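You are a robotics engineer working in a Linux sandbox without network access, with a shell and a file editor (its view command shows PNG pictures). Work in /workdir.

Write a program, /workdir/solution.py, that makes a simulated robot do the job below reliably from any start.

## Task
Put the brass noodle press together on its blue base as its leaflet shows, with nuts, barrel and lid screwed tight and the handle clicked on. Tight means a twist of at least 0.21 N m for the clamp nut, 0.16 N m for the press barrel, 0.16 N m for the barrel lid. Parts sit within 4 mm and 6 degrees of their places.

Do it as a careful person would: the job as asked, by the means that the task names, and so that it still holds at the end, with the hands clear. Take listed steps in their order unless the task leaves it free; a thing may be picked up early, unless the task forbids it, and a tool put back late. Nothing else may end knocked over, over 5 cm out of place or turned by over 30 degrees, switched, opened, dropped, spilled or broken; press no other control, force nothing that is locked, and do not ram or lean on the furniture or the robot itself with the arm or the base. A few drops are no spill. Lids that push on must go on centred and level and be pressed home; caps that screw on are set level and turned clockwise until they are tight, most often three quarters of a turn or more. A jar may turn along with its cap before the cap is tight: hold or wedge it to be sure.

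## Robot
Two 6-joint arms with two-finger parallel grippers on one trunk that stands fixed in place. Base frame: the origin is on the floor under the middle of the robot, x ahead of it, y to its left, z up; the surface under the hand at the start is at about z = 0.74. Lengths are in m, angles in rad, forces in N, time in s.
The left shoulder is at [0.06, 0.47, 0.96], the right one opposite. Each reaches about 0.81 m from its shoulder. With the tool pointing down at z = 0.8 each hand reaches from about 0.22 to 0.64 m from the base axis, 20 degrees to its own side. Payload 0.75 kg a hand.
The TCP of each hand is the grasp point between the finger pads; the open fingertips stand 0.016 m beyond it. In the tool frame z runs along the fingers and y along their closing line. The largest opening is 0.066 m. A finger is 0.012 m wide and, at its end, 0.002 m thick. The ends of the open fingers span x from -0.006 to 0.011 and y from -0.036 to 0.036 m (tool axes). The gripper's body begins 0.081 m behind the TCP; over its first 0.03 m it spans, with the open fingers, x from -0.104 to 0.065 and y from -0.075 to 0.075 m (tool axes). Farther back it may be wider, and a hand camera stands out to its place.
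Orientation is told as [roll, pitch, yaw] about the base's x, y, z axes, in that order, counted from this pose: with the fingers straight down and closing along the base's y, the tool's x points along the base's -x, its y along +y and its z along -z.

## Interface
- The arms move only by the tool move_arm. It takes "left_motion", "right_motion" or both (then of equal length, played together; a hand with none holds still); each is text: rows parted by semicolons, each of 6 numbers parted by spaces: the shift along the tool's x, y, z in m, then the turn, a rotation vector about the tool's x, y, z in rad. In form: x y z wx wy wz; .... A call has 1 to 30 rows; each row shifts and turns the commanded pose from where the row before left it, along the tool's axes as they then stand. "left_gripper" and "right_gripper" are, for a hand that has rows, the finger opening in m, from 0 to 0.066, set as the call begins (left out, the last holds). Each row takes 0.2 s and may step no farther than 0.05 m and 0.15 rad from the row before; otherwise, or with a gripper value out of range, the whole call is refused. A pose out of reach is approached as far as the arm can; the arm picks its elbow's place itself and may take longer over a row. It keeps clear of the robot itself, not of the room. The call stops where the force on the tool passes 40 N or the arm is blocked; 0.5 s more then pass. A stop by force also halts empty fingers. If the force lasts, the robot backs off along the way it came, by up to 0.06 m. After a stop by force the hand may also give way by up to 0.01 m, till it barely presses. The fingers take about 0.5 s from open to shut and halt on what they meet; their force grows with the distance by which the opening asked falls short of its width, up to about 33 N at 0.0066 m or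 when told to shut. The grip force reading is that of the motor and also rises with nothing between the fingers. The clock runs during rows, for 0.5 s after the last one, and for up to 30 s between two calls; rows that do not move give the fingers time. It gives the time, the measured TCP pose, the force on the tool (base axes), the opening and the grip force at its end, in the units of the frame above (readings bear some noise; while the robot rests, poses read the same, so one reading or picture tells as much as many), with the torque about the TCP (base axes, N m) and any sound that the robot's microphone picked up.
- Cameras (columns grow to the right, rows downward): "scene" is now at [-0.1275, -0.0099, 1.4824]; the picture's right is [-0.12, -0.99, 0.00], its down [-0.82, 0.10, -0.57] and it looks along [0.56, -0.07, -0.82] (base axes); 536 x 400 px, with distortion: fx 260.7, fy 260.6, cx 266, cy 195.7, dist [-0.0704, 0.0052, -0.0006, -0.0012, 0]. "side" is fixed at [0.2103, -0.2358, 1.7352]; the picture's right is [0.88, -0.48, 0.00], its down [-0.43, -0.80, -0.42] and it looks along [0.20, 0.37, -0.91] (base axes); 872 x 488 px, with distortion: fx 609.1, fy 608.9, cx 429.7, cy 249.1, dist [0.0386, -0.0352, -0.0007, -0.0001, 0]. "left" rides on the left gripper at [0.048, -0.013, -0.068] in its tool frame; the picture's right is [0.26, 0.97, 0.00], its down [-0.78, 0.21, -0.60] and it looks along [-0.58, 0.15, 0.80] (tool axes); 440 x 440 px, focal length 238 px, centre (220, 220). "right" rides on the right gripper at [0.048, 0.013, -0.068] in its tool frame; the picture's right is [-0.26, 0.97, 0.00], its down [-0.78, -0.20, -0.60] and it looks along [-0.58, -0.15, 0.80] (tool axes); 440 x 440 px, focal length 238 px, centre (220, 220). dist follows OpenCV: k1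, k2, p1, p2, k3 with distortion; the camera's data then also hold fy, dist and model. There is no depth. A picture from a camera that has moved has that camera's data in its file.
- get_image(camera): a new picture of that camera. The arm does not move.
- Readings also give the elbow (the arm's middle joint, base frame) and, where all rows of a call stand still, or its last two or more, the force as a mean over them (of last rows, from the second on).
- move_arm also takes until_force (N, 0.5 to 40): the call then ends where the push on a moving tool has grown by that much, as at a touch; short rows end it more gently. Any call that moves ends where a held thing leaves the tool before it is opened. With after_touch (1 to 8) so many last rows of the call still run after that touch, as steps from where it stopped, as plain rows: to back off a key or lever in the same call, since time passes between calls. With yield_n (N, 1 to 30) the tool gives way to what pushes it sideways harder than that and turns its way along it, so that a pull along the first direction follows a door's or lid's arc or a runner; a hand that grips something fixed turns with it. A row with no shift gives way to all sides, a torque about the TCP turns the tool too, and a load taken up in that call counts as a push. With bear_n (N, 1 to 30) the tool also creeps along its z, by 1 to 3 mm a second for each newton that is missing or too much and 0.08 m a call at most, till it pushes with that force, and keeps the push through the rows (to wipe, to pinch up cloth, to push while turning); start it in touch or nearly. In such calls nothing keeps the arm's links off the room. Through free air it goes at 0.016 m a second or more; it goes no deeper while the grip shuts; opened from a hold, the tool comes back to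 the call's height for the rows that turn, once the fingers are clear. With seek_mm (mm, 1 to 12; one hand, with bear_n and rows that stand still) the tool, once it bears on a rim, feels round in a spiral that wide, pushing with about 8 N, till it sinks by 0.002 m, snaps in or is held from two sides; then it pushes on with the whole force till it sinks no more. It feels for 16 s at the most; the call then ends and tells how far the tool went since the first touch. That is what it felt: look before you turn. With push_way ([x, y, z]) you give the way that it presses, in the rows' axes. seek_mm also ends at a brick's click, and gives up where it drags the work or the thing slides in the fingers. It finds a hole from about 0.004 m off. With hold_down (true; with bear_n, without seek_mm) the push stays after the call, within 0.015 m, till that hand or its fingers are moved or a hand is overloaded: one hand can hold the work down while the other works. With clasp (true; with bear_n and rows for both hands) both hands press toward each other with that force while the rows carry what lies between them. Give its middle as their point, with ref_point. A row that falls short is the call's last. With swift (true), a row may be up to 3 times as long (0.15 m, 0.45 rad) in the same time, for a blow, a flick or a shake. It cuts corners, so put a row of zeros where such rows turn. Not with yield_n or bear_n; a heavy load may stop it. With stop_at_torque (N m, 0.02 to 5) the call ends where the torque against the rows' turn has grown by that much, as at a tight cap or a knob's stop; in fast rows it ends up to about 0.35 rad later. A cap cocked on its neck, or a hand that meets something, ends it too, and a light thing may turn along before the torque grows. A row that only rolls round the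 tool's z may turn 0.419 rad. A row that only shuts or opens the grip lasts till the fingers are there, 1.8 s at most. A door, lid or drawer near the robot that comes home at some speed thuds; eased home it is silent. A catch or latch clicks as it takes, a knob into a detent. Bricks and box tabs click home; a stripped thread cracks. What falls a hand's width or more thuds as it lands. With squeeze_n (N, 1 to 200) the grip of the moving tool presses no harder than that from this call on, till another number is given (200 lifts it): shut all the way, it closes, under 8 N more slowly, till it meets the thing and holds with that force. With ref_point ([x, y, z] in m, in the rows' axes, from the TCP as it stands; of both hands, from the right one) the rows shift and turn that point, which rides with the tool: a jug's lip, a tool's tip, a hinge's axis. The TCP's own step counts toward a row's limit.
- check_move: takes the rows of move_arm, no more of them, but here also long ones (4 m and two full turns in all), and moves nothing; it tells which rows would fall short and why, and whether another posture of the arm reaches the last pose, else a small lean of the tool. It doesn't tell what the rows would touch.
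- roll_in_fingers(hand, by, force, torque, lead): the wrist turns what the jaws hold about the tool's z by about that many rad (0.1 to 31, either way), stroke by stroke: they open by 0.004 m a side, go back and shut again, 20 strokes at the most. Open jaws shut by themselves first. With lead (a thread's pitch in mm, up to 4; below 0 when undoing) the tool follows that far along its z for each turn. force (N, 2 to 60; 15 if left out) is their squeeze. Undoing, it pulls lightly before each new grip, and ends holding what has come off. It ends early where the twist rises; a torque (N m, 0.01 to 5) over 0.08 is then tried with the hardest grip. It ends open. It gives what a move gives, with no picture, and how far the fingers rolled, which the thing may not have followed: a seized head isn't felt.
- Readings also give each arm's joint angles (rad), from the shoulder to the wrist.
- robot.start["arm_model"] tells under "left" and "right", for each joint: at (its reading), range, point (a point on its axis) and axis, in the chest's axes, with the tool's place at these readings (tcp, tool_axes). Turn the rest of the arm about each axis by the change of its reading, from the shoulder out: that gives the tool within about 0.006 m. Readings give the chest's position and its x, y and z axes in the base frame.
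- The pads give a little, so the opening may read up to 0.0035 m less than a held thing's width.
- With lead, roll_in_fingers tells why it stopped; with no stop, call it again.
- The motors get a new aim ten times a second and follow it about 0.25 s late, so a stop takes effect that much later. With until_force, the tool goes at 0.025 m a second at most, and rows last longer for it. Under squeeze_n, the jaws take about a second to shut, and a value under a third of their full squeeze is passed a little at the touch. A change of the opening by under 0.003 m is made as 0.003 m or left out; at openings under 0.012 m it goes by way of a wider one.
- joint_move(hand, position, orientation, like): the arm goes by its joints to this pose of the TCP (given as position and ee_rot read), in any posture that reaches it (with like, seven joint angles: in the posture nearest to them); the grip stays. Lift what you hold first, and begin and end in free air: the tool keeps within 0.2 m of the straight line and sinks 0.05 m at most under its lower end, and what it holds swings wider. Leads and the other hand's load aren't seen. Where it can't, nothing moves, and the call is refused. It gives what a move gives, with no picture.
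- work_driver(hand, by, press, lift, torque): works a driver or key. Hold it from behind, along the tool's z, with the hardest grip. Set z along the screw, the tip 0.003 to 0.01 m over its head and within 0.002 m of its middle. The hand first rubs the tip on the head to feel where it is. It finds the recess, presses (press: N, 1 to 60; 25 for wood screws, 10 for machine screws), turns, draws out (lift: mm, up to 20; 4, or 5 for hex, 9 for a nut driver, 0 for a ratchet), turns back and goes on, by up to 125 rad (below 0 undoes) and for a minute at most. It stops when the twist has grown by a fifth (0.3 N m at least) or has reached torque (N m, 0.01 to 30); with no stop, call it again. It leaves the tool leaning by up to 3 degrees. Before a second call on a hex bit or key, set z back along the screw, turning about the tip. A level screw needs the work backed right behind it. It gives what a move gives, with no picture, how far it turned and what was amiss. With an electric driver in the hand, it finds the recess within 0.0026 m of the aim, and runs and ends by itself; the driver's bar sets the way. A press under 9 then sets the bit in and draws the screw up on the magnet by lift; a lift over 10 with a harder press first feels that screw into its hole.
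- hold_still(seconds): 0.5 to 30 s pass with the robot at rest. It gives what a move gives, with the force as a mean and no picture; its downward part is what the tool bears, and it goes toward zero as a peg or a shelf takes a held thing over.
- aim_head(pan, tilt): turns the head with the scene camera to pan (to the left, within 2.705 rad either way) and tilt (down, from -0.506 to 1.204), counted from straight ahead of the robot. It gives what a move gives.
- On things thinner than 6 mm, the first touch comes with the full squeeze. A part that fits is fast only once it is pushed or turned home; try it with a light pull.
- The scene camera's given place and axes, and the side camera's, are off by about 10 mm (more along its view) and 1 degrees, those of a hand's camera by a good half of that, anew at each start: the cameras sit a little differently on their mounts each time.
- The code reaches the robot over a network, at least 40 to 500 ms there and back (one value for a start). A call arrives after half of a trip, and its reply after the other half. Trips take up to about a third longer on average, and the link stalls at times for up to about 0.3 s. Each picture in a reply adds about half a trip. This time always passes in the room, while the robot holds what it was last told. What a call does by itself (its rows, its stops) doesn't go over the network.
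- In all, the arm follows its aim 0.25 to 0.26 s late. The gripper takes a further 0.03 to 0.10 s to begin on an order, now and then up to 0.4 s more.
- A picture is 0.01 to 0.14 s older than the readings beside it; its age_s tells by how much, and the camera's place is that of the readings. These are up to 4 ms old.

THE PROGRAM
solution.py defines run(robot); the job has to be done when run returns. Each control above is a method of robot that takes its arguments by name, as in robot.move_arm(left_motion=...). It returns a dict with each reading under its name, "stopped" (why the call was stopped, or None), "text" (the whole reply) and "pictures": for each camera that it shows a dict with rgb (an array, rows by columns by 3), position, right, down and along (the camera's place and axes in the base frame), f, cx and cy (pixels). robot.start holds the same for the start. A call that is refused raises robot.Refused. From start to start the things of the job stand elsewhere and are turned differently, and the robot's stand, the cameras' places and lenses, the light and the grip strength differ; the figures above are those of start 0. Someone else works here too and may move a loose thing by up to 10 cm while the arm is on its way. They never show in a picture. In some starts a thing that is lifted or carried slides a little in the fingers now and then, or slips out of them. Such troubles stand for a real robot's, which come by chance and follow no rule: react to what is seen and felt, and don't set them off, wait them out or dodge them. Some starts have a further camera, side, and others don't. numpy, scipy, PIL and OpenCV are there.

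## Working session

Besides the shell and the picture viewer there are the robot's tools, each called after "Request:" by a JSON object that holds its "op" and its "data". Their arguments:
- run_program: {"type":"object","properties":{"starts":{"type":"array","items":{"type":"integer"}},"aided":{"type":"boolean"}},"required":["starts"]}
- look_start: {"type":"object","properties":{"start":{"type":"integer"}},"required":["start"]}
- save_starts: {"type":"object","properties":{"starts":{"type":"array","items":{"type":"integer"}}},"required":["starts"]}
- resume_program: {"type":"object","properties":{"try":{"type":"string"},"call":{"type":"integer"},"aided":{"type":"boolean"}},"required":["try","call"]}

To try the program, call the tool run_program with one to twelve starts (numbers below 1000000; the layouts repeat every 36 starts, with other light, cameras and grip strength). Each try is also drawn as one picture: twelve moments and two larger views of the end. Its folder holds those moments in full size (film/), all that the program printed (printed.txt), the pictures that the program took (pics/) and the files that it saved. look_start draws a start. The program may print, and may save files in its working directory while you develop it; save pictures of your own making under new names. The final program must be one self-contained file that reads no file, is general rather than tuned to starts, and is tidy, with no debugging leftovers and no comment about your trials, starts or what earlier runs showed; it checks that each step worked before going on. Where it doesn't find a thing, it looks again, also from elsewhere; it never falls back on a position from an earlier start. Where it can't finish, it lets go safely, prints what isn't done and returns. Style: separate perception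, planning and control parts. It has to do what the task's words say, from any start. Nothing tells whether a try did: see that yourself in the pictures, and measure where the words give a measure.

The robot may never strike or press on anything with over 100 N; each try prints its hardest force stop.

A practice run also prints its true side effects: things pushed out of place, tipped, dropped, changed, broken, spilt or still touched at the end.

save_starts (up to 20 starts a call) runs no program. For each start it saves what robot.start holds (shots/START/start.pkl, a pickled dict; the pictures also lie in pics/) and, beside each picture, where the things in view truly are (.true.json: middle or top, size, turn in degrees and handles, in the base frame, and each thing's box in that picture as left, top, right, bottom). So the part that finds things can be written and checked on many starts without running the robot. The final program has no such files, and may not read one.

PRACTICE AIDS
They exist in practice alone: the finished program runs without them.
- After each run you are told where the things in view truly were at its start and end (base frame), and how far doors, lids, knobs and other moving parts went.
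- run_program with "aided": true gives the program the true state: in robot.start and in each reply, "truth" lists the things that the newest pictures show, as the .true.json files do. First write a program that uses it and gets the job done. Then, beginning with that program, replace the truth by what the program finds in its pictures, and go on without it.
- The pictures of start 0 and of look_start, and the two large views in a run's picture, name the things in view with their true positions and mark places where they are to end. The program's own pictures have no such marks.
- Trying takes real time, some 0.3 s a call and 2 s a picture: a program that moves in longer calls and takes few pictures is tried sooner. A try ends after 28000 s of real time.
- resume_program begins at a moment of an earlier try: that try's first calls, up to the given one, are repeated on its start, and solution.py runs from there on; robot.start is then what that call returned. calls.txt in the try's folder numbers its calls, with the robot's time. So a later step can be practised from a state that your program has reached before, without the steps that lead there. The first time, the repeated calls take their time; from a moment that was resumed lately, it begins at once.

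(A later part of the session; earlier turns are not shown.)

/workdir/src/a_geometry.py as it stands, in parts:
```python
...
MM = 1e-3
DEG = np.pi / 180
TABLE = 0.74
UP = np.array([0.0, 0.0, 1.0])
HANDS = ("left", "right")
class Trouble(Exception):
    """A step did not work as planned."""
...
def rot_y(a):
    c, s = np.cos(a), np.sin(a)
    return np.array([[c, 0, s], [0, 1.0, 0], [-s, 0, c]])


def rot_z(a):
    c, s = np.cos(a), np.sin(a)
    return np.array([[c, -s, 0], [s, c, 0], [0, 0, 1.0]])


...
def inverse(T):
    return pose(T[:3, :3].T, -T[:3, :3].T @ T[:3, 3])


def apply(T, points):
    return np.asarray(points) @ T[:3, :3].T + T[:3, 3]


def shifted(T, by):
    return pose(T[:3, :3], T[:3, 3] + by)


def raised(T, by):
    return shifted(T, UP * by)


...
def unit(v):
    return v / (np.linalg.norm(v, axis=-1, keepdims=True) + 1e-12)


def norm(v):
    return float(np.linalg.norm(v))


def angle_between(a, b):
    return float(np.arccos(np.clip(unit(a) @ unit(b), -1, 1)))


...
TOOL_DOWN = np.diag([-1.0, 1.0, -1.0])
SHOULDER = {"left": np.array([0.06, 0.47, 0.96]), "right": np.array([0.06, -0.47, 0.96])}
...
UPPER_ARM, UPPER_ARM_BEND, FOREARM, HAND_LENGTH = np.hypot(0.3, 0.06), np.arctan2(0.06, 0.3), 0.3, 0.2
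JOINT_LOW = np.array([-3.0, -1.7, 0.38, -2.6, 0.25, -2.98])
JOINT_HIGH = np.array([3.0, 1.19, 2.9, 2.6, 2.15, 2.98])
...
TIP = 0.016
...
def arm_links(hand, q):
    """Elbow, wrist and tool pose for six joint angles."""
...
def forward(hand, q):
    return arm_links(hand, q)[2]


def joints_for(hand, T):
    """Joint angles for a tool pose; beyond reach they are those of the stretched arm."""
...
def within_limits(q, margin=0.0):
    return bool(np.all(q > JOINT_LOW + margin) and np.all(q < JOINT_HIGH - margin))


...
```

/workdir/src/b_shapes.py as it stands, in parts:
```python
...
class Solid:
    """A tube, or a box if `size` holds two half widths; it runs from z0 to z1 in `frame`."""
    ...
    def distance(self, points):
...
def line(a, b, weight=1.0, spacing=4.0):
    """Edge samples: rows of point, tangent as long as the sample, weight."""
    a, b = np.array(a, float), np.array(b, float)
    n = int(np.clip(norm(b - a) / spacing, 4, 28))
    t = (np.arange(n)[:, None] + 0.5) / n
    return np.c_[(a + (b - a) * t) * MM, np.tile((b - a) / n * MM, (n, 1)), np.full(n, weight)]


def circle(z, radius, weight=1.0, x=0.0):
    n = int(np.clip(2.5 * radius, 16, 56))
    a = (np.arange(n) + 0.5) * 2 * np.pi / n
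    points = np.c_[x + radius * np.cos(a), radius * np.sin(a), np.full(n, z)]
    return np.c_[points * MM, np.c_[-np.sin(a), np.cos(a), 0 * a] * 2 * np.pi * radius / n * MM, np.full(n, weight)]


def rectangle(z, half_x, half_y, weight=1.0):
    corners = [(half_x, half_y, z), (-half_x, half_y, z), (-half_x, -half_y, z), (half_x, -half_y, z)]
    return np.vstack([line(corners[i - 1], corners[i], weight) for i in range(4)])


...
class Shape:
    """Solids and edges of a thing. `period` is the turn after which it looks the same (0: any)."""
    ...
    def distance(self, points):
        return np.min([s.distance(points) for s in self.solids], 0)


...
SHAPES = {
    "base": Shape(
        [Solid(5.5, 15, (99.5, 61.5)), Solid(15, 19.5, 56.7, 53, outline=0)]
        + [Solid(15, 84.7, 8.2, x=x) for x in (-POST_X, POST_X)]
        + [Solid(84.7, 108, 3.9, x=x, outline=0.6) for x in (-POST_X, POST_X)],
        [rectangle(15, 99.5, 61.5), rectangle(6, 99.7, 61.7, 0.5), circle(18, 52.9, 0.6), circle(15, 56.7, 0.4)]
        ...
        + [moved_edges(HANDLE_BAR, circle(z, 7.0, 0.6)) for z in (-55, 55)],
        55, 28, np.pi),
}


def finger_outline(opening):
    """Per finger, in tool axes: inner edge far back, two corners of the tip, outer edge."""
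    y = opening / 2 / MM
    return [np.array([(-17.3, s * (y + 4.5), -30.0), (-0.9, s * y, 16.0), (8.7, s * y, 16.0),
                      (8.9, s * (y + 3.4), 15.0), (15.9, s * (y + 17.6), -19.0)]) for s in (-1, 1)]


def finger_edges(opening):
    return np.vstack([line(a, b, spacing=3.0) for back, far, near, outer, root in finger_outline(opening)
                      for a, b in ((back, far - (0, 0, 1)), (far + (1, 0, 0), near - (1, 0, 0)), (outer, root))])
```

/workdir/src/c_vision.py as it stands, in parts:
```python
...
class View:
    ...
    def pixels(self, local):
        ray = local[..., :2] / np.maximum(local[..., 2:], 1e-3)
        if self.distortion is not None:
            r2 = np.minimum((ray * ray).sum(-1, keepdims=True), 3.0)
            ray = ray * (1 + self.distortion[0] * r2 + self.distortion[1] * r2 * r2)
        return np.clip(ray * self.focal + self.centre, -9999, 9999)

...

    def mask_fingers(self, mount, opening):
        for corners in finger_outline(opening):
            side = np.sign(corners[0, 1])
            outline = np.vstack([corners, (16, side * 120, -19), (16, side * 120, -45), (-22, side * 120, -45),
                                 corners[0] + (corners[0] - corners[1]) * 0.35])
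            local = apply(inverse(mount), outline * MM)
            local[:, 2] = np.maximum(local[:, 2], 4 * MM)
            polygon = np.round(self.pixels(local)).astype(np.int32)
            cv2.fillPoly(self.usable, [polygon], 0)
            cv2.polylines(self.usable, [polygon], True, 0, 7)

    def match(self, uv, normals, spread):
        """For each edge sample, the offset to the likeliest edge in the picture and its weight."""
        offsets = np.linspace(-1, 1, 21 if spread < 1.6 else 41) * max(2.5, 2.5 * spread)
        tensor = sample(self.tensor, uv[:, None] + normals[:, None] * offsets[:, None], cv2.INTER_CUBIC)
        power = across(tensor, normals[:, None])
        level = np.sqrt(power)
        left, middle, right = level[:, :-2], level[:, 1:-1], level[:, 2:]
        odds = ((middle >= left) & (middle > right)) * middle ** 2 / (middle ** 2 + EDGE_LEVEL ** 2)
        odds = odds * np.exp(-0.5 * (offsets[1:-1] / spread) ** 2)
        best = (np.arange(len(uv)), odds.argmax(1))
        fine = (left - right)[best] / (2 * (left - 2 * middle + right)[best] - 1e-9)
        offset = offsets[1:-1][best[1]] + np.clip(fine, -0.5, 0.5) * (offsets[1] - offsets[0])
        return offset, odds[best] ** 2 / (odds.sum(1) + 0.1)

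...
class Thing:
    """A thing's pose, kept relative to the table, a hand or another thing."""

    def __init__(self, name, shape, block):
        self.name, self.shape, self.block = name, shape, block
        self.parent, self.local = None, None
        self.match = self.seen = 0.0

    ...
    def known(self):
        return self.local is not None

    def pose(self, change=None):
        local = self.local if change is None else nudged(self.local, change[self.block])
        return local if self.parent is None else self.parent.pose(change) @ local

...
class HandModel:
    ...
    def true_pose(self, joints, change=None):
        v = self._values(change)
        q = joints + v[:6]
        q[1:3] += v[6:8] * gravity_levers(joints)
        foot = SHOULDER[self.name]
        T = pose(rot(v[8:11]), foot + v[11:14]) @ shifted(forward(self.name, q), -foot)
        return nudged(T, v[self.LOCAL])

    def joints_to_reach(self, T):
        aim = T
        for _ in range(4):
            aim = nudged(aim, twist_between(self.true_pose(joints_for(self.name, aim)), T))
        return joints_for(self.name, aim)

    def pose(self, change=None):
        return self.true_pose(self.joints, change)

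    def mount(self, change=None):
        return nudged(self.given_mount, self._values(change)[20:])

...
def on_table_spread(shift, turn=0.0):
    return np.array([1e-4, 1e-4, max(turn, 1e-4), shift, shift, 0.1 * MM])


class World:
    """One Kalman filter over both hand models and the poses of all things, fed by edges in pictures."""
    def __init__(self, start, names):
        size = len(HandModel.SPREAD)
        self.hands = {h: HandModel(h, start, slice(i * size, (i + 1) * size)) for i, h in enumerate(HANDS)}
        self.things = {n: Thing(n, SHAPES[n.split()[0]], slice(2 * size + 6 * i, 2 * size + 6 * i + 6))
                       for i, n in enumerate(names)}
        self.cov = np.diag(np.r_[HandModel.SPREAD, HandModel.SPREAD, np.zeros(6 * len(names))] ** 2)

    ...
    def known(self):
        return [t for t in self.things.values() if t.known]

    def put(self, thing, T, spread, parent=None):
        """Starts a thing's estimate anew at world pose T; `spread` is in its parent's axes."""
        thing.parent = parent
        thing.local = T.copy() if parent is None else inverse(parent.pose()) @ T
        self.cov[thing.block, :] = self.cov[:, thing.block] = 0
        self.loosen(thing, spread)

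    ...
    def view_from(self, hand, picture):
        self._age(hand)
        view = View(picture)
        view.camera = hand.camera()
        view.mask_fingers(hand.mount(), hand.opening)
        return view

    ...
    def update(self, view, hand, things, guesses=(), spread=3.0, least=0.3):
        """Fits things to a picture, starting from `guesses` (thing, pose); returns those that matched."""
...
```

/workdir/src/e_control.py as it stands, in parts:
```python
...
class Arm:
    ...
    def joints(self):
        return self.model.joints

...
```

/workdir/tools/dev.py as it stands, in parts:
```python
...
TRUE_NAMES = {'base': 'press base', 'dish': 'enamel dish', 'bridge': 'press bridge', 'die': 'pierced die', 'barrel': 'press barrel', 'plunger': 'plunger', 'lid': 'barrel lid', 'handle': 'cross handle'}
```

View /workdir/v/g.png

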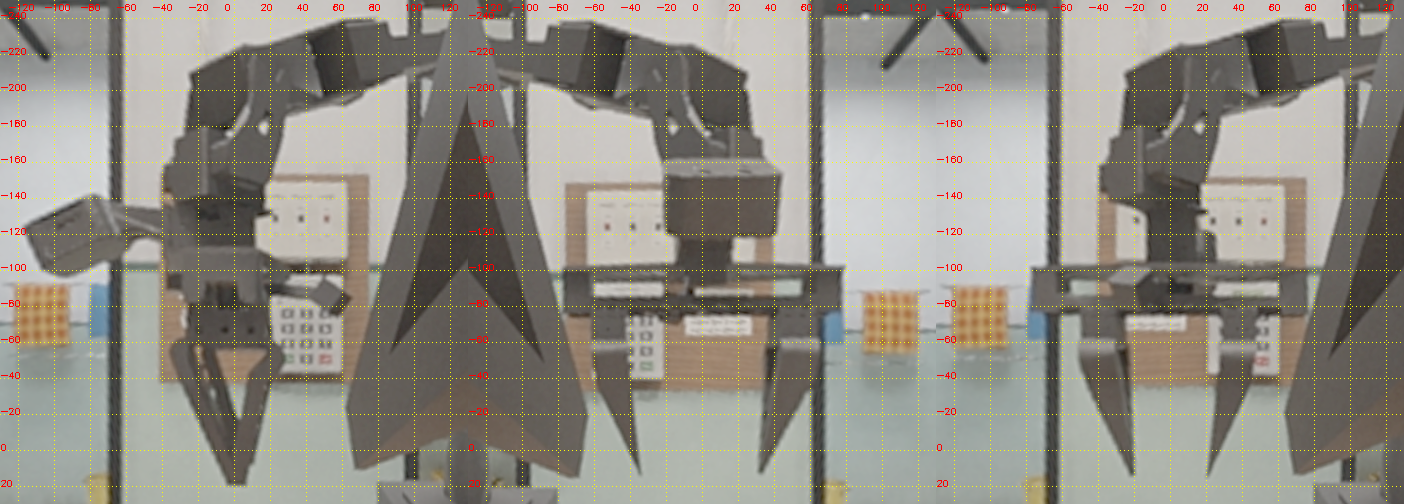

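```bash
cd /workdir; python3 - <<'E'
s=open('src/b_shapes.py').read()
i=s.index('def finger_outline')
s=s[:i]+'''def finger_edges(opening):
    """The outline of both fingers as the hand's camera sees it, in tool axes."""
    y, edges = opening / 2 / MM, []
    for s in (-1, 1):
        edges += [line((-17.3, s * (y + 4.5), -30), (-0.9, s * y, 15), spacing=3),
                  line((0.1, s * y, 16), (7.7, s * y, 16), spacing=3),
                  line((8.9, s * (y + 3.4), 15), (15.9, s * (y + 17.6), -19), spacing=3)]
    return np.vstack(edges)


def finger_points(opening, side):
    """Points on one finger, in tool axes."""
    z = np.array([16, 11, 5, -2, -10, -19, -29, -40, -51, -62, -73])
    low, high, inner, outer = (np.interp(-z, (-16, 19, 57), v)
                               for v in ((-1, -14, -28), (9, 16, 23), (0, 3.5, 7), (3, 17.5, 29)))
    return np.vstack([np.c_[x, side * (y + opening / 2 / MM), z]
                      for x in (low, (low + high) / 2, high) for y in (inner, outer)]) * MM


def box_points(*spans, spacing=17):
    axes = [np.linspace(low, high, int((high - low) / spacing) + 2) for low, high in spans]
    points = np.stack(np.meshgrid(*axes), -1).reshape(-1, 3)
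    return points[np.any((points == points.min(0)) | (points == points.max(0)), 1)] * MM


GRIPPER_BODY = np.vstack([box_points((-30, 18), (-76, 76), (-103, -78)),
                          box_points((-40, 24), (-24, 24), (-210, -100), spacing=25),
                          box_points((32, 65), (-22, 22), (-93, -75)),
                          box_points((-115, -60), (-22, 22), (-142, -98), spacing=23)])


def gripper_points(opening):
    """Points on the gripper in tool axes, and the room that each needs."""
    fingers = np.vstack([finger_points(opening, side) for side in (-1, 1)])
    room = np.r_[np.interp(fingers[:, 2], (-0.06, TIP), (4 * MM, 0.5 * MM)), np.full(len(GRIPPER_BODY), 7 * MM)]
    return np.vstack([fingers, GRIPPER_BODY]), room
'''
s=s.replace('''        55, 28, np.pi),
}''','''        55, 28, np.pi),
    "stand": Shape([Solid(0, 143, 97, outline=0)], [circle(143, 97)], 97, 143),
    "leaflet": Shape([Solid(0, 265, (210, 96))], [rectangle(0, 210, 96)], 232, 265, np.pi),
    "small": Shape([Solid(0, 28, 29, outline=0)], [circle(0, 29)], 29, 28),
}''')
open('src/b_shapes.py','w').write(s)
s=open('src/c_vision.py').read()
i=s.index('    def mask_fingers'); j=s.index('    def match(')
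s=s[:i]+'''    def mask(self, points):
        """Leaves out the part of the picture that a convex body covers."""
        local = apply(inverse(self.camera), points)
        local = local[local[:, 2] > 3 * MM]
        if len(local) > 2:
            hull = cv2.convexHull(np.round(self.pixels(local)).astype(np.int32))
            cv2.fillConvexPoly(self.usable, hull, 0)
            cv2.polylines(self.usable, [hull], True, 0, 7)

'''+s[j:]
s=s.replace('''        view.mask_fingers(hand.mount(), hand.opening)
''','''        for side in (-1, 1):
            view.mask(apply(hand.pose(), finger_points(hand.opening, side)))
''')
open('src/c_vision.py','w').write(s)
E
cat > src/d_plan.py <<'E'


# ======================================================================================
# Planning: grasps, strokes and paths that are in reach and clear of things
# ======================================================================================

PINCH = np.array([0.0035, 0.0, 0.0125])
WRIST_REACH = 0.603
SPIN_STEP = 10 * DEG
TILTS = np.arange(-40, 53, 7.5) * DEG - 5 * DEG


class Grasp:
    """A tool pose in a thing's own frame; `tilt` leans the fingers about their closing line."""

    def __init__(self, width, opening, height, tilt, yaw=0.0, aside=0.0, floor=0.0, cost=0.0):
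        R = rot_z(yaw) @ rot_y(-tilt) @ TOOL_DOWN
        tip_depth = -((finger_points(0, 1) - PINCH) @ R[2]).min()
        point = rot_z(yaw) @ (0, aside * MM, max(height * MM, floor * MM + tip_depth + 1.8 * MM))
        self.tool = pose(R, point - R @ PINCH)
        self.width, self.opening, self.cost = width * MM, opening * MM, cost


def grasps_for(kind, lying=False):
    if lying:
        width, opening, heights = {"barrel": (44.4, 62, (48, 60, 72)), "plunger": (10.8, 30, (50, 70))}[kind]
        return [Grasp(width, opening, h, t, cost=(h - heights[0]) / 40)
                for h in heights for t in np.r_[-135:-40:9, 45:140:9] * DEG]
    if kind == "dish":
        return [Grasp(2, 22, 14, t, aside=50.7 * s) for t in TILTS for s in (-1, 1)]
    if kind == "bridge":
        return ([Grasp(58, 66, 5, t) for t in TILTS]
                + [Grasp(50.6, 64, 13, t, yaw * DEG, floor=8.5, cost=1.5) for t in TILTS[3:-2] for yaw in (-50, -25, 25, 50)])
    if kind == "handle":
        return [Grasp(28, 46, 17, t, yaw * DEG, cost=abs(yaw) / 50) for t in TILTS for yaw in (0, -25, 25)]
    width, opening, height = {"nut": (29.5, 44, 8), "die": (40.8, 55, 12), "barrel": (44.4, 62, 76),
                              "plunger": (10.8, 34, 106), "lid": (55.6, 66, 10)}[kind]
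    return [Grasp(width, opening, height, t) for t in TILTS]


def spun(T, angle):
    """A pose turned about its own z."""
    return T @ pose(rot_z(angle))


def alike_poses(shape, T):
    """The poses in which a thing looks as it does at T."""
    if T[2, 2] < 0.7:
        level = np.arctan2(-T[2, 1], -T[2, 0])
        return [spun(T, level), spun(T, level + np.pi)]
    return [spun(T, -a) for a in np.arange(0, 2 * np.pi - 1e-6, shape.period or SPIN_STEP)]


class Stance:
    """A tool pose with its joints and how awkward it is (infinite if it cannot be taken)."""

    def __init__(self, tool, joints, cost):
        self.tool, self.joints, self.cost = tool, joints, cost


class Planner:
    def __init__(self, world):
        self.world = world

    def obstacles(self, skip=()):
        return [(t.shape, inverse(t.pose())) for t in self.world.known() if t not in skip]

    @staticmethod
    def gap(points, room, obstacles):
        least = (points[:, 2] - TABLE - room).min()
        for shape, back in obstacles:
            local = apply(back, points)
            near = (np.hypot(local[:, 0], local[:, 1]) < shape.radius + 0.05) & (local[:, 2] < shape.height + 0.05)
            if near.any():
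                least = min(least, (shape.distance(local[near]) - room[near]).min())
        return least

    def clearance(self, hand, joints, body, obstacles):
        """The least gap between things and the forearm with a `body` of points in tool axes."""
        elbow, wrist, _ = arm_links(hand.name, joints)
        points = np.vstack([apply(hand.true_pose(joints), body[0]), np.linspace(wrist, elbow, 8)])
        return self.gap(points, np.r_[body[1], np.full(8, 0.035)], obstacles)

    @staticmethod
    def strain(hand, joints):
        """How near a posture is to the ends of the arm's reach and of its joints."""
        slack = WRIST_REACH - norm(arm_links(hand.name, joints)[1] - SHOULDER[hand.name])
        if slack < 0.005 or not within_limits(joints, 0.07):
            return np.inf
        return (max(0, 0.03 - slack) / 0.018) ** 2 + (max(0, 0.65 - joints[4]) / 0.25) ** 2 + 0.1 * joints[3] ** 2

    def stance(self, hand, tool, body, obstacles, rise):
        """Rates a tool pose that is approached from `rise` above."""
        wrist = tool[:3, 3] - HAND_LENGTH * tool[:3, 2]
        if norm(wrist - SHOULDER[hand.name]) > WRIST_REACH + 0.02:
            return Stance(tool, None, np.inf)
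        low, high = hand.joints_to_reach(tool), hand.joints_to_reach(raised(tool, rise))
        cost = max(self.strain(hand, low), self.strain(hand, high))
        if cost < np.inf and np.abs(high - low).max() < 0.6 + 6 * rise:
            gap = min(self.clearance(hand, q, body, obstacles) for q in (low, high))
            if gap > 0:
                tilt = angle_between(tool[:3, 2], -UP)
                return Stance(tool, low, cost + (tilt / (32 * DEG)) ** 2 + 0.5 * max(0, 1 - gap / 0.004) ** 2
                              + 0.02 * low[5] ** 2)
        return Stance(tool, None, np.inf)

    def stances(self, hand, poses, grasp, obstacles, rise):
        body = gripper_points(grasp.opening)
        return [self.stance(hand, T @ grasp.tool, body, obstacles, rise) for T in poses]

    @staticmethod
    def strokes(stances):
        """For each of a ring of stances, how far the hand can turn on clockwise from it."""
        lengths = []
        for first in range(len(stances)):
            ring = stances[first:] + stances[:first]
            steps = 0
            for a, b in zip(ring, ring[1:]):
                if max(a.cost, b.cost) == np.inf or np.abs(a.joints - b.joints).max() > 0.6:
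                    break
                steps += 1
            lengths.append(steps * SPIN_STEP)
        return np.array(lengths)

    def best_stance(self, hand, poses, grasp, obstacles, rise, turning=False):
        """The best way to hold a thing at one of its alike poses; returns it, its cost and its stroke."""
        stances = self.stances(hand, poses, grasp, obstacles, rise)
        costs, strokes = np.array([s.cost for s in stances]), np.zeros(len(stances))
        if turning:
            strokes = self.strokes(stances)
            costs = costs * 0.5 + (150 * DEG / (strokes + 25 * DEG)) ** 2
        best = int(costs.argmin())
        return stances[best], costs[best], strokes[best]

    def transfer(self, thing, start, goal, rise, hands=HANDS, turning=False):
        """The cheapest way for one hand to take a thing at `start` and hold it at `goal`."""
        others = self.obstacles([thing])
        with_thing = others + [(thing.shape, inverse(start))]
        best = (np.inf, None, None, None)
        for hand in (self.world.hands[h] for h in hands):
            for grasp in grasps_for(thing.kind, min(start[2, 2], goal[2, 2]) < 0.7):
                take, cost, _ = self.best_stance(hand, alike_poses(thing.shape, start), grasp, with_thing, 0.035)
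                if cost + grasp.cost < best[0]:
                    _, more, _ = self.best_stance(hand, alike_poses(thing.shape, goal), grasp, others, rise, turning)
                    if cost + more + grasp.cost < best[0]:
                        best = (cost + more + grasp.cost, hand.name, grasp, take)
        return best

    def screwing(self, thing, hands=HANDS):
        """The hand, grasp, first stance and stroke that suit best for turning a thing where it sits."""
        best = (np.inf, None, None, None, 0.0)
        for hand in (self.world.hands[h] for h in hands):
            for grasp in grasps_for(thing.kind):
                stance, cost, stroke = self.best_stance(hand, alike_poses(thing.shape, thing.pose()), grasp,
                                                        self.obstacles(), 0.015, True)
                if cost < best[0]:
                    best = (cost, hand.name, grasp, stance, stroke)
        return best

    @staticmethod
    def joint_path(waypoints):
        path = []
        for a, b in zip(waypoints, waypoints[1:]):
            count = int(np.abs((b - a) * (4.5, 4, 3, 1.1, 1.4, 1)).max() / 0.14) + 1
            path += list(np.linspace(a, b, count + 1)[1:]) + [b]
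        return path[:-1]

    def route(self, hand, goal, body, obstacles, room=0.02):
        """Joint angles from the present posture to `goal`, as low as keeps clear of things."""
        ends = [hand.joints, goal]
        tools = [forward(hand.name, q) for q in ends]
        gaps = [self.clearance(hand, q, body, obstacles) for q in ends]
        best = (-np.inf, None)
        for height, inward in [(None, 0)] + [(h, i) for i in (0, 0.1, 0.2) for h in np.arange(0.8, 1.17, 0.04)]:
            vias = []
            for q, T in zip(ends, tools):
                if height is not None and (height > T[2, 3] or inward):
                    vias.append(self._lifted(hand, q, max(0, height - T[2, 3]), 0))
            if inward:
                vias[1:1] = [self._lifted(hand, q, 0, inward) for q in vias]
            path = self.joint_path([ends[0]] + vias + [goal])
            spare = np.inf
            for q in path:
                tip = forward(hand.name, q)[:3, 3]
                needed = min([room] + [g - 0.001 + 0.15 * norm(tip - T[:3, 3]) for g, T in zip(gaps, tools)])
                spare = min(spare, self.clearance(hand, q, body, obstacles) - max(needed, min(0, *gaps)))
                if spare < best[0]:
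                    break
            if spare >= 0:
                return path
            best = max(best, (spare, path), key=lambda b: b[0])
        if best[0] < -0.5 * room:
            raise Trouble("no clear way for the %s hand" % hand.name)
        return best[1]

    @staticmethod
    def _lifted(hand, joints, up, inward):
        T = forward(hand.name, joints)
        toward = unit((SHOULDER[hand.name] - T[:3, 3]) * (1, 1, 0))
        q = joints_for(hand.name, shifted(T, UP * up + toward * inward))
        if q[2] < 0.55:
            q[1] -= (0.55 - q[2]) / 2
            q[2] = 0.55
        if np.abs(q - joints)[3:].max() > 1.0:
            q[3:] = joints[3:]
        return np.clip(q, JOINT_LOW + 0.05, JOINT_HIGH - 0.05)
E
python3 - <<'E'
s=open('/workdir/src/c_vision.py').read()
s=s.replace('''    def __init__(self, name, shape, block):
        self.name, self.shape, self.block = name, shape, block
''','''    def __init__(self, name, block):
        self.name, self.kind, self.block = name, name.split()[0], block
        self.shape = SHAPES[self.kind]
''').replace('Thing(n, SHAPES[n.split()[0]], slice(','Thing(n, slice(').replace('''for _ in range(4):
            aim = nudged''','''for _ in range(3):
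            aim = nudged''')
open('/workdir/src/c_vision.py','w').write(s)
E
grep -A16 '== 21' starts.txt
```

```text
== 21 ['scene', 'right', 'left', 'side'] [0.147, 0.986] [0.0001, -0.0001, 0.96] [0.3183, 0.1547, 1.0376] [0.3285, -0.1291, 1.0239] 237.8 237.8 257.1
    barrel lid [0.537, -0.123, 0.749] [0.056, 0.056, 0.019] -8.0 0 [0.74, 0.759]
    clamp nut [0.28, 0.072, 0.747] [0.03, 0.03, 0.015] -1.0 0 [0.74, 0.755]
    clamp nut [0.52, -0.189, 0.747] [0.03, 0.03, 0.015] 99.0 0 [0.74, 0.755]
    cross handle [0.287, -0.041, 0.754] [0.11, 0.028, 0.028] -83.0 0 [0.74, 0.768]
    enamel dish [0.455, 0.335, 0.755] [0.104, 0.104, 0.03] 9.0 0 [0.74, 0.77]
    filler cap [0.275, -0.35, 0.748] [0.03, 0.03, 0.016] 90.0 0 [0.74, 0.756]
    flame spreader [0.275, -0.265, 0.754] [0.058, 0.058, 0.028] -90.0 0 [0.74, 0.768]
    pierced die [0.283, -0.163, 0.748] [0.041, 0.041, 0.016] -90.0 0 [0.74, 0.756]
    plunger [0.526, 0.061, 0.803] [0.035, 0.035, 0.126] -60.0 0 [0.74, 0.866]
    pot stand [0.435, -0.33, 0.811] [0.194, 0.194, 0.143] -90.0 0 [0.74, 0.883]
    press barrel [0.395, -0.067, 0.767] [0.06, 0.06, 0.095] -178.0 96 [0.732, 0.801]
    press base [0.41, 0.125, 0.794] [0.2, 0.124, 0.109] -90.0 0 [0.74, 0.849]
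    press bridge [0.272, 0.326, 0.748] [0.19, 0.058, 0.017] -96.0 0 [0.74, 0.757]
    press leaflet [0.708, 0.165, 0.873] [0.42, 0.193, 0.265] -88.0 0 [0.74, 1.005]
    wick knob [0.275, -0.425, 0.749] [0.027, 0.027, 0.018] 90.0 0 [0.74, 0.758]
== 22 ['scene', 'right', 'left', 'side'] [0.264, 0.833] [-0.0002, -0.0, 0.9598] [0.3057, 0.1789, 1.0605] [0.3276, -0.131, 1.0216] 237.8 237.8 271.3
```

```bash
cd /workdir; cat >> tools/dev.py <<'E'


def true_poses(things):
    """name -> pose, from a truth list."""
    out = {}; back = {v: k for k, v in TRUE_NAMES.items()}; back.update({'pot stand': 'stand', 'press leaflet': 'leaflet', 'flame spreader': 'small 1', 'filler cap': 'small 2', 'wick knob': 'small 3'})
    for t in things:
        n = back.get(t['name'])
        if t['name'] == 'clamp nut': n = 'nut 2' if 'nut 1' in out else 'nut 1'
        if n is None: continue
        R = rot_z(t['yaw'] * DEG) @ rot_y(t['tilt'] * DEG)
        out[n] = pose(R, np.array(t['centre']) - R[:, 2] * t['size'][2] / 2)
        if t['tilt'] < 3 and t['foot_top_z'][0] < .7415: out[n][2, 3] = TABLE
    return out


def shot(n):
    import json
    start = _pickle.load(open('/workdir/shots/%d/start.pkl' % n, 'rb')); things = []
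    for f in _glob.glob('/workdir/shots/%d/pics/*.true.json' % n):
        d = json.load(open(f))
        for t in (d if isinstance(d, list) else d['things']):
            if not any(u['name'] == t['name'] and norm(np.array(u['centre']) - t['centre']) < .005 for u in things): things.append(t)
    return start, true_poses(things)
E
python3 - <<'E'
s=open('/workdir/src/b_shapes.py').read()
s=s.replace('Shape([Solid(0, 265, (210, 96))], [rect','Shape([Solid(0, 33 * (i + 1), (210, 96 - 11.5 * i)) for i in range(8)], [rect')
open('/workdir/src/b_shapes.py','w').write(s)
E
cat > tools/p1.py <<'E'
import sys,glob,time
for f in sorted(glob.glob('/workdir/src/[a-e]*.py'))+['/workdir/tools/dev.py']: exec(compile(open(f).read(),f,'exec'))
SEAT={'dish':(15,19.5),'bridge':(84.7,109),'nut':(93.7,109),'die':(93.7,101.4),'barrel':(94,110),'plunger':(110,189),'lid':(174,236),'handle':(215,236)}
for n in map(int,sys.argv[1:]):
    start,P=shot(n); W=World(start,list(P)); pl=Planner(W); t0=time.time()
    for k,T in P.items(): W.put(W[k],T,on_table_spread(.001))
    B=P['base']; out=[]
    nuts=sorted(['nut 1','nut 2'],key=lambda k:P[k][1,3]); xs=sorted((-.078,.078),key=lambda x:apply(B,(x,0,0))[1])
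    for name in ['dish','bridge']+nuts+['die','barrel','plunger','lid','handle']:
        t=W[name]; z,e=SEAT[t.kind]; G=B@pose(p=(xs[nuts.index(name)] if t.kind=='nut' else 0,0,z*MM)); S=t.pose(); s=''
        if S[2,2]<.7:
            U=pose(p=np.r_[S[:2,3],TABLE]); c,h,g,st=pl.transfer(t,S,U,.02); S=U
            s='up(%s %.1f %d) '%(h[0],c,angle_between(st.tool[:3,2],-UP)/DEG) if h else 'up(--) '
        turning=t.kind in('nut','barrel','lid')
        c,h,g,st=pl.transfer(t,S,G,(e-z+8)*MM,turning=turning)
        s+='%s %.1f %d'%(h[0],c,angle_between(st.tool[:3,2],-UP)/DEG) if h else '--'
        W.put(t,G,on_table_spread(.001))
        if turning:
            c,h,g,st,k=pl.screwing(t); s+=' [%s %d/%d]'%(h[0],angle_between(st.tool[:3,2],-UP)/DEG,k/DEG) if h else '[--]'
        out.append(name[:3]+' '+s)
    print(n,'|'.join(out),'%.0fs'%(time.time()-t0),flush=True)
E
(python3 tools/p1.py $(seq 0 17) > v/p1a.txt & python3 tools/p1.py $(seq 18 35) > v/p1b.txt; wait); cat v/p1a.txt v/p1b.txt
```

```text
0 dis l 0.0 0|bri l 0.8 15|nut r 3.5 30 [r 37/100]|nut l 0.3 0 [l 0/330]|die r 4.1 37|bar up(--) r 7.1 45 [l 22/119]|plu l 1.8 30|lid r 14.9 45 [l 30/130]|han r 6.4 45 11s
1 dis l 0.0 0|bri l 0.4 0|nut r 2.2 22 [r 30/130]|nut l 0.3 0 [l 0/320]|die l 2.0 30|bar up(--) r 5.2 45 [l 0/330]|plu r 4.2 45|lid -- [l 0/330]|han l 0.7 15 14s
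2 dis l 0.0 0|bri l 0.7 7|nut l 3.0 22 [l 30/110]|nut l 0.3 0 [l 0/320]|die --|bar up(--) -- [l 22/130]|plu --|lid l 2.4 22 [l 30/140]|han -- 14s
3 dis l 1.9 30|bri l 4.3 37|nut r 0.3 0 [r 0/330]|nut r 1.7 15 [r 22/140]|die --|bar up(r 7.7 15) r 0.3 0 [r 0/320]|plu r 0.5 15|lid r 1.2 15 [r 0/320]|han r 0.7 7 16s
4 dis l 0.0 0|bri l 0.5 7|nut r 0.3 0 [r 0/320]|nut l 1.3 22 [l 0/330]|die r 0.5 7|bar up(--) r 1.9 22 [l 22/130]|plu r 1.6 22|lid r 2.8 30 [l 22/130]|han r 1.6 22 12s
5 dis l 0.5 15|bri l 3.0 22|nut r 4.8 37 [r 37/80]|nut l 2.1 22 [l 22/119]|die r 5.4 45|bar up(r 5.5 33) -- [l 37/90]|plu --|lid -- [l 37/90]|han -- 9s
6 dis l 0.0 0|bri l 0.5 7|nut r 2.4 22 [r 30/119]|nut l 0.3 0 [l 0/320]|die r 2.3 30|bar up(--) l 3.2 37 [l 15/150]|plu r 4.3 45|lid r 6.4 45 [l 15/150]|han l 1.0 15 13s
7 dis --|bri --|nut r 3.0 22 [r 30/110]|nut l 5.2 37 [l 45/90]|die r 2.1 30|bar r 5.2 45 [r 45/80]|plu r 4.2 45|lid r 6.3 45 [r 45/80]|han r 5.0 45 7s
8 dis l 1.8 22|bri l 3.4 37|nut r 0.3 0 [r 0/320]|nut l 2.4 22 [l 30/119]|die r 0.6 15|bar up(--) l 5.8 45 [r 30/119]|plu r 1.8 30|lid r 2.9 30 [r 30/119]|han r 2.5 30 11s
9 dis l 0.0 0|bri l 0.9 15|nut r 2.3 22 [l 0/320]|nut l 3.2 30 [l 30/100]|die r 2.2 30|bar up(--) l 1.9 22 [l 22/119]|plu l 1.8 30|lid r 6.2 45 [l 30/130]|han r 4.4 37 15s
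10 dis l 2.0 30|bri l 4.2 37|nut r 2.6 22 [r 30/119]|nut l 2.9 22 [l 30/110]|die r 1.9 22|bar up(--) r 4.6 37 [r 45/90]|plu r 3.6 37|lid r 5.5 45 [r 45/90]|han r 4.8 45 12s
11 dis l 0.0 0|bri l 0.4 7|nut r 2.3 22 [l 0/330]|nut l 0.3 0 [l 0/320]|die r 2.9 30|bar up(--) l 5.4 45 [l 0/320]|plu l 3.3 37|lid r 7.6 45 [l 0/320]|han l 0.1 0 17s
12 dis l 3.2 37|bri r 1.3 22|nut r 0.3 0 [r 0/330]|nut r 2.0 15 [r 22/119]|die r 0.3 7|bar up(--) r 0.3 0 [r 0/320]|plu r 0.5 15|lid r 0.7 0 [r 0/320]|han r 0.2 7 16s
13 dis l 0.0 0|bri l 0.9 7|nut l 0.3 0 [l 0/320]|nut l 0.3 0 [l 0/330]|die l 0.2 0|bar up(r 4.8 42) l 0.4 7 [l 0/320]|plu l 1.1 22|lid r 8.9 45 [l 0/320]|han l 3.5 37 22s
14 dis l 0.0 0|bri l 0.5 7|nut r 4.3 37 [l 37/110]|nut l 0.3 0 [l 0/320]|die l 0.3 7|bar up(--) r 10.9 45 [l 22/140]|plu l 1.1 22|lid -- [l 22/130]|han l 3.2 37 12s
15 dis l 0.0 0|bri l 0.8 15|nut r 2.5 22 [r 30/119]|nut l 0.4 7 [l 0/320]|die l 0.5 7|bar up(--) r 5.6 45 [l 30/140]|plu l 1.7 22|lid r 6.8 45 [l 22/119]|han r 4.7 45 14s
16 dis l 0.1 0|bri l 1.1 15|nut r 0.4 7 [r 0/330]|nut l 0.3 0 [l 0/320]|die r 0.3 7|bar up(r 5.1 33) r 1.3 15 [r 15/140]|plu r 1.0 22|lid r 2.1 22 [r 15/130]|han r 1.1 22 22s
17 dis l 0.0 0|bri l 0.4 0|nut r 0.3 0 [l 0/330]|nut l 0.7 0 [l 0/320]|die r 0.1 0|bar up(--) r 0.8 15 [r 0/320]|plu l 1.0 22|lid r 0.7 0 [r 0/320]|han r 0.3 7 19s
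18 dis --|bri --|nut r 1.2 7 [r 15/150]|nut r 9.6 45 [r 45/40]|die r 1.5 22|bar up(--) r 4.6 37 [r 37/90]|plu r 3.3 37|lid r 5.4 45 [r 45/90]|han r 3.1 37 8s
19 dis l 1.1 22|bri l 3.8 30|nut r 1.3 15 [r 15/140]|nut l 2.0 15 [l 22/119]|die r 1.2 22|bar up(--) r 3.3 30 [r 37/110]|plu r 2.8 37|lid r 4.2 37 [r 37/100]|han r 2.8 30 12s
20 dis l 0.0 0|bri l 0.4 7|nut r 0.3 0 [r 0/330]|nut l 0.6 7 [l 0/320]|die r 0.8 15|bar r 3.1 30 [l 15/150]|plu r 2.3 30|lid r 4.0 37 [l 15/130]|han l 1.3 15 17s
21 dis l 0.0 0|bri l 0.7 7|nut r 2.5 22 [l 0/320]|nut l 0.3 0 [l 0/320]|die l 2.0 30|bar up(r 4.9 42) l 1.6 22 [l 0/330]|plu l 0.7 15|lid r 7.2 45 [l 0/330]|han l 0.0 0 20s
22 dis l 0.0 0|bri l 0.8 15|nut r 3.6 30 [r 37/100]|nut l 0.4 7 [l 0/330]|die l 0.9 15|bar up(r 5.1 42) l 3.1 37 [l 22/119]|plu --|lid r 14.8 45 [l 30/130]|han r 5.8 45 12s
23 dis l 0.0 0|bri l 0.3 0|nut r 0.4 7 [r 0/330]|nut l 0.4 7 [l 0/320]|die l 0.3 7|bar up(--) r 1.2 15 [l 0/330]|plu r 1.0 22|lid r 2.1 22 [l 0/330]|han r 1.0 15 19s
24 dis --|bri r 1.3 22|nut r 0.3 0 [r 0/320]|nut l 4.3 30 [r 37/100]|die r 0.6 15|bar up(r 9.7 6) r 2.3 22 [r 30/119]|plu r 1.8 30|lid r 3.3 30 [r 30/119]|han r 2.1 22 10s
25 dis l 0.0 0|bri l 0.4 7|nut r 1.7 15 [l 0/320]|nut l 0.3 0 [l 0/330]|die l 0.1 0|bar up(r 8.9 6) r 5.2 37 [l 0/330]|plu l 0.1 0|lid l 0.6 15 [l 0/330]|han l 1.7 22 19s
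26 dis l 0.0 0|bri l 1.5 22|nut l 4.4 37 [r 37/90]|nut l 0.5 0 [l 0/320]|die r 4.4 45|bar up(r 7.8 15) l 2.9 30 [l 37/119]|plu l 2.0 30|lid -- [l 37/119]|han l 2.3 30 12s
27 dis l 0.0 0|bri l 0.7 7|nut r 1.1 22 [r 0/320]|nut l 0.3 0 [l 0/330]|die r 0.1 0|bar up(r 4.9 42) r 1.1 22 [r 0/330]|plu r 0.2 7|lid r 0.3 0 [r 0/330]|han r 0.2 7 17s
28 dis l 0.0 0|bri l 0.6 7|nut r 0.3 0 [r 0/330]|nut l 0.3 0 [l 0/320]|die r 0.6 15|bar up(--) r 2.2 22 [l 0/330]|plu l 0.3 7|lid r 2.9 30 [l 0/330]|han r 1.4 22 19s
29 dis l 0.0 0|bri l 0.3 0|nut l 1.5 22 [l 0/320]|nut l 0.3 0 [l 0/320]|die l 0.6 15|bar up(r 7.3 33) l 2.5 37 [l 0/330]|plu l 0.9 15|lid l 1.9 30 [l 0/330]|han l 0.0 0 19s
30 dis l 0.0 0|bri l 0.5 0|nut r 0.3 0 [r 0/320]|nut l 0.3 0 [l 0/330]|die r 0.6 15|bar up(--) r 2.3 22 [l 0/320]|plu r 1.8 30|lid r 3.2 30 [l 0/320]|han r 1.9 22 17s
31 dis l 0.0 0|bri l 0.4 0|nut l 1.7 15 [r 0/320]|nut l 0.3 0 [l 0/330]|die l 0.1 0|bar up(r 4.7 42) r 2.0 22 [l 0/320]|plu r 1.5 22|lid r 2.7 22 [l 0/320]|han r 1.2 22 20s
32 dis l 1.5 22|bri l 3.3 37|nut r 2.5 22 [r 30/119]|nut r 0.3 0 [r 0/320]|die r 0.3 7|bar up(r 9.0 6) r 1.4 15 [r 22/140]|plu r 1.0 22|lid r 2.2 22 [r 22/130]|han r 2.1 15 15s
33 dis l 0.3 7|bri r 1.1 15|nut r 0.3 0 [r 0/320]|nut l 0.8 7 [l 0/330]|die r 0.5 7|bar up(--) r 2.1 22 [r 22/119]|plu r 1.7 22|lid r 2.9 30 [r 30/130]|han r 1.6 22 15s
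34 dis l 0.0 0|bri l 0.7 7|nut r 1.6 15 [r 15/119]|nut r 0.3 0 [r 0/330]|die r 0.1 0|bar up(r 8.9 6) r 0.5 0 [r 0/320]|plu r 0.7 15|lid r 1.5 15 [r 0/320]|han r 0.9 15 17s
35 dis l 1.9 30|bri l 5.0 30|nut r 5.0 37 [r 45/80]|nut l 2.8 22 [l 30/110]|die r 4.5 45|bar up(--) r 11.2 45 [l 45/80]|plu l 4.5 45|lid -- [l 45/70]|han -- 8s
```

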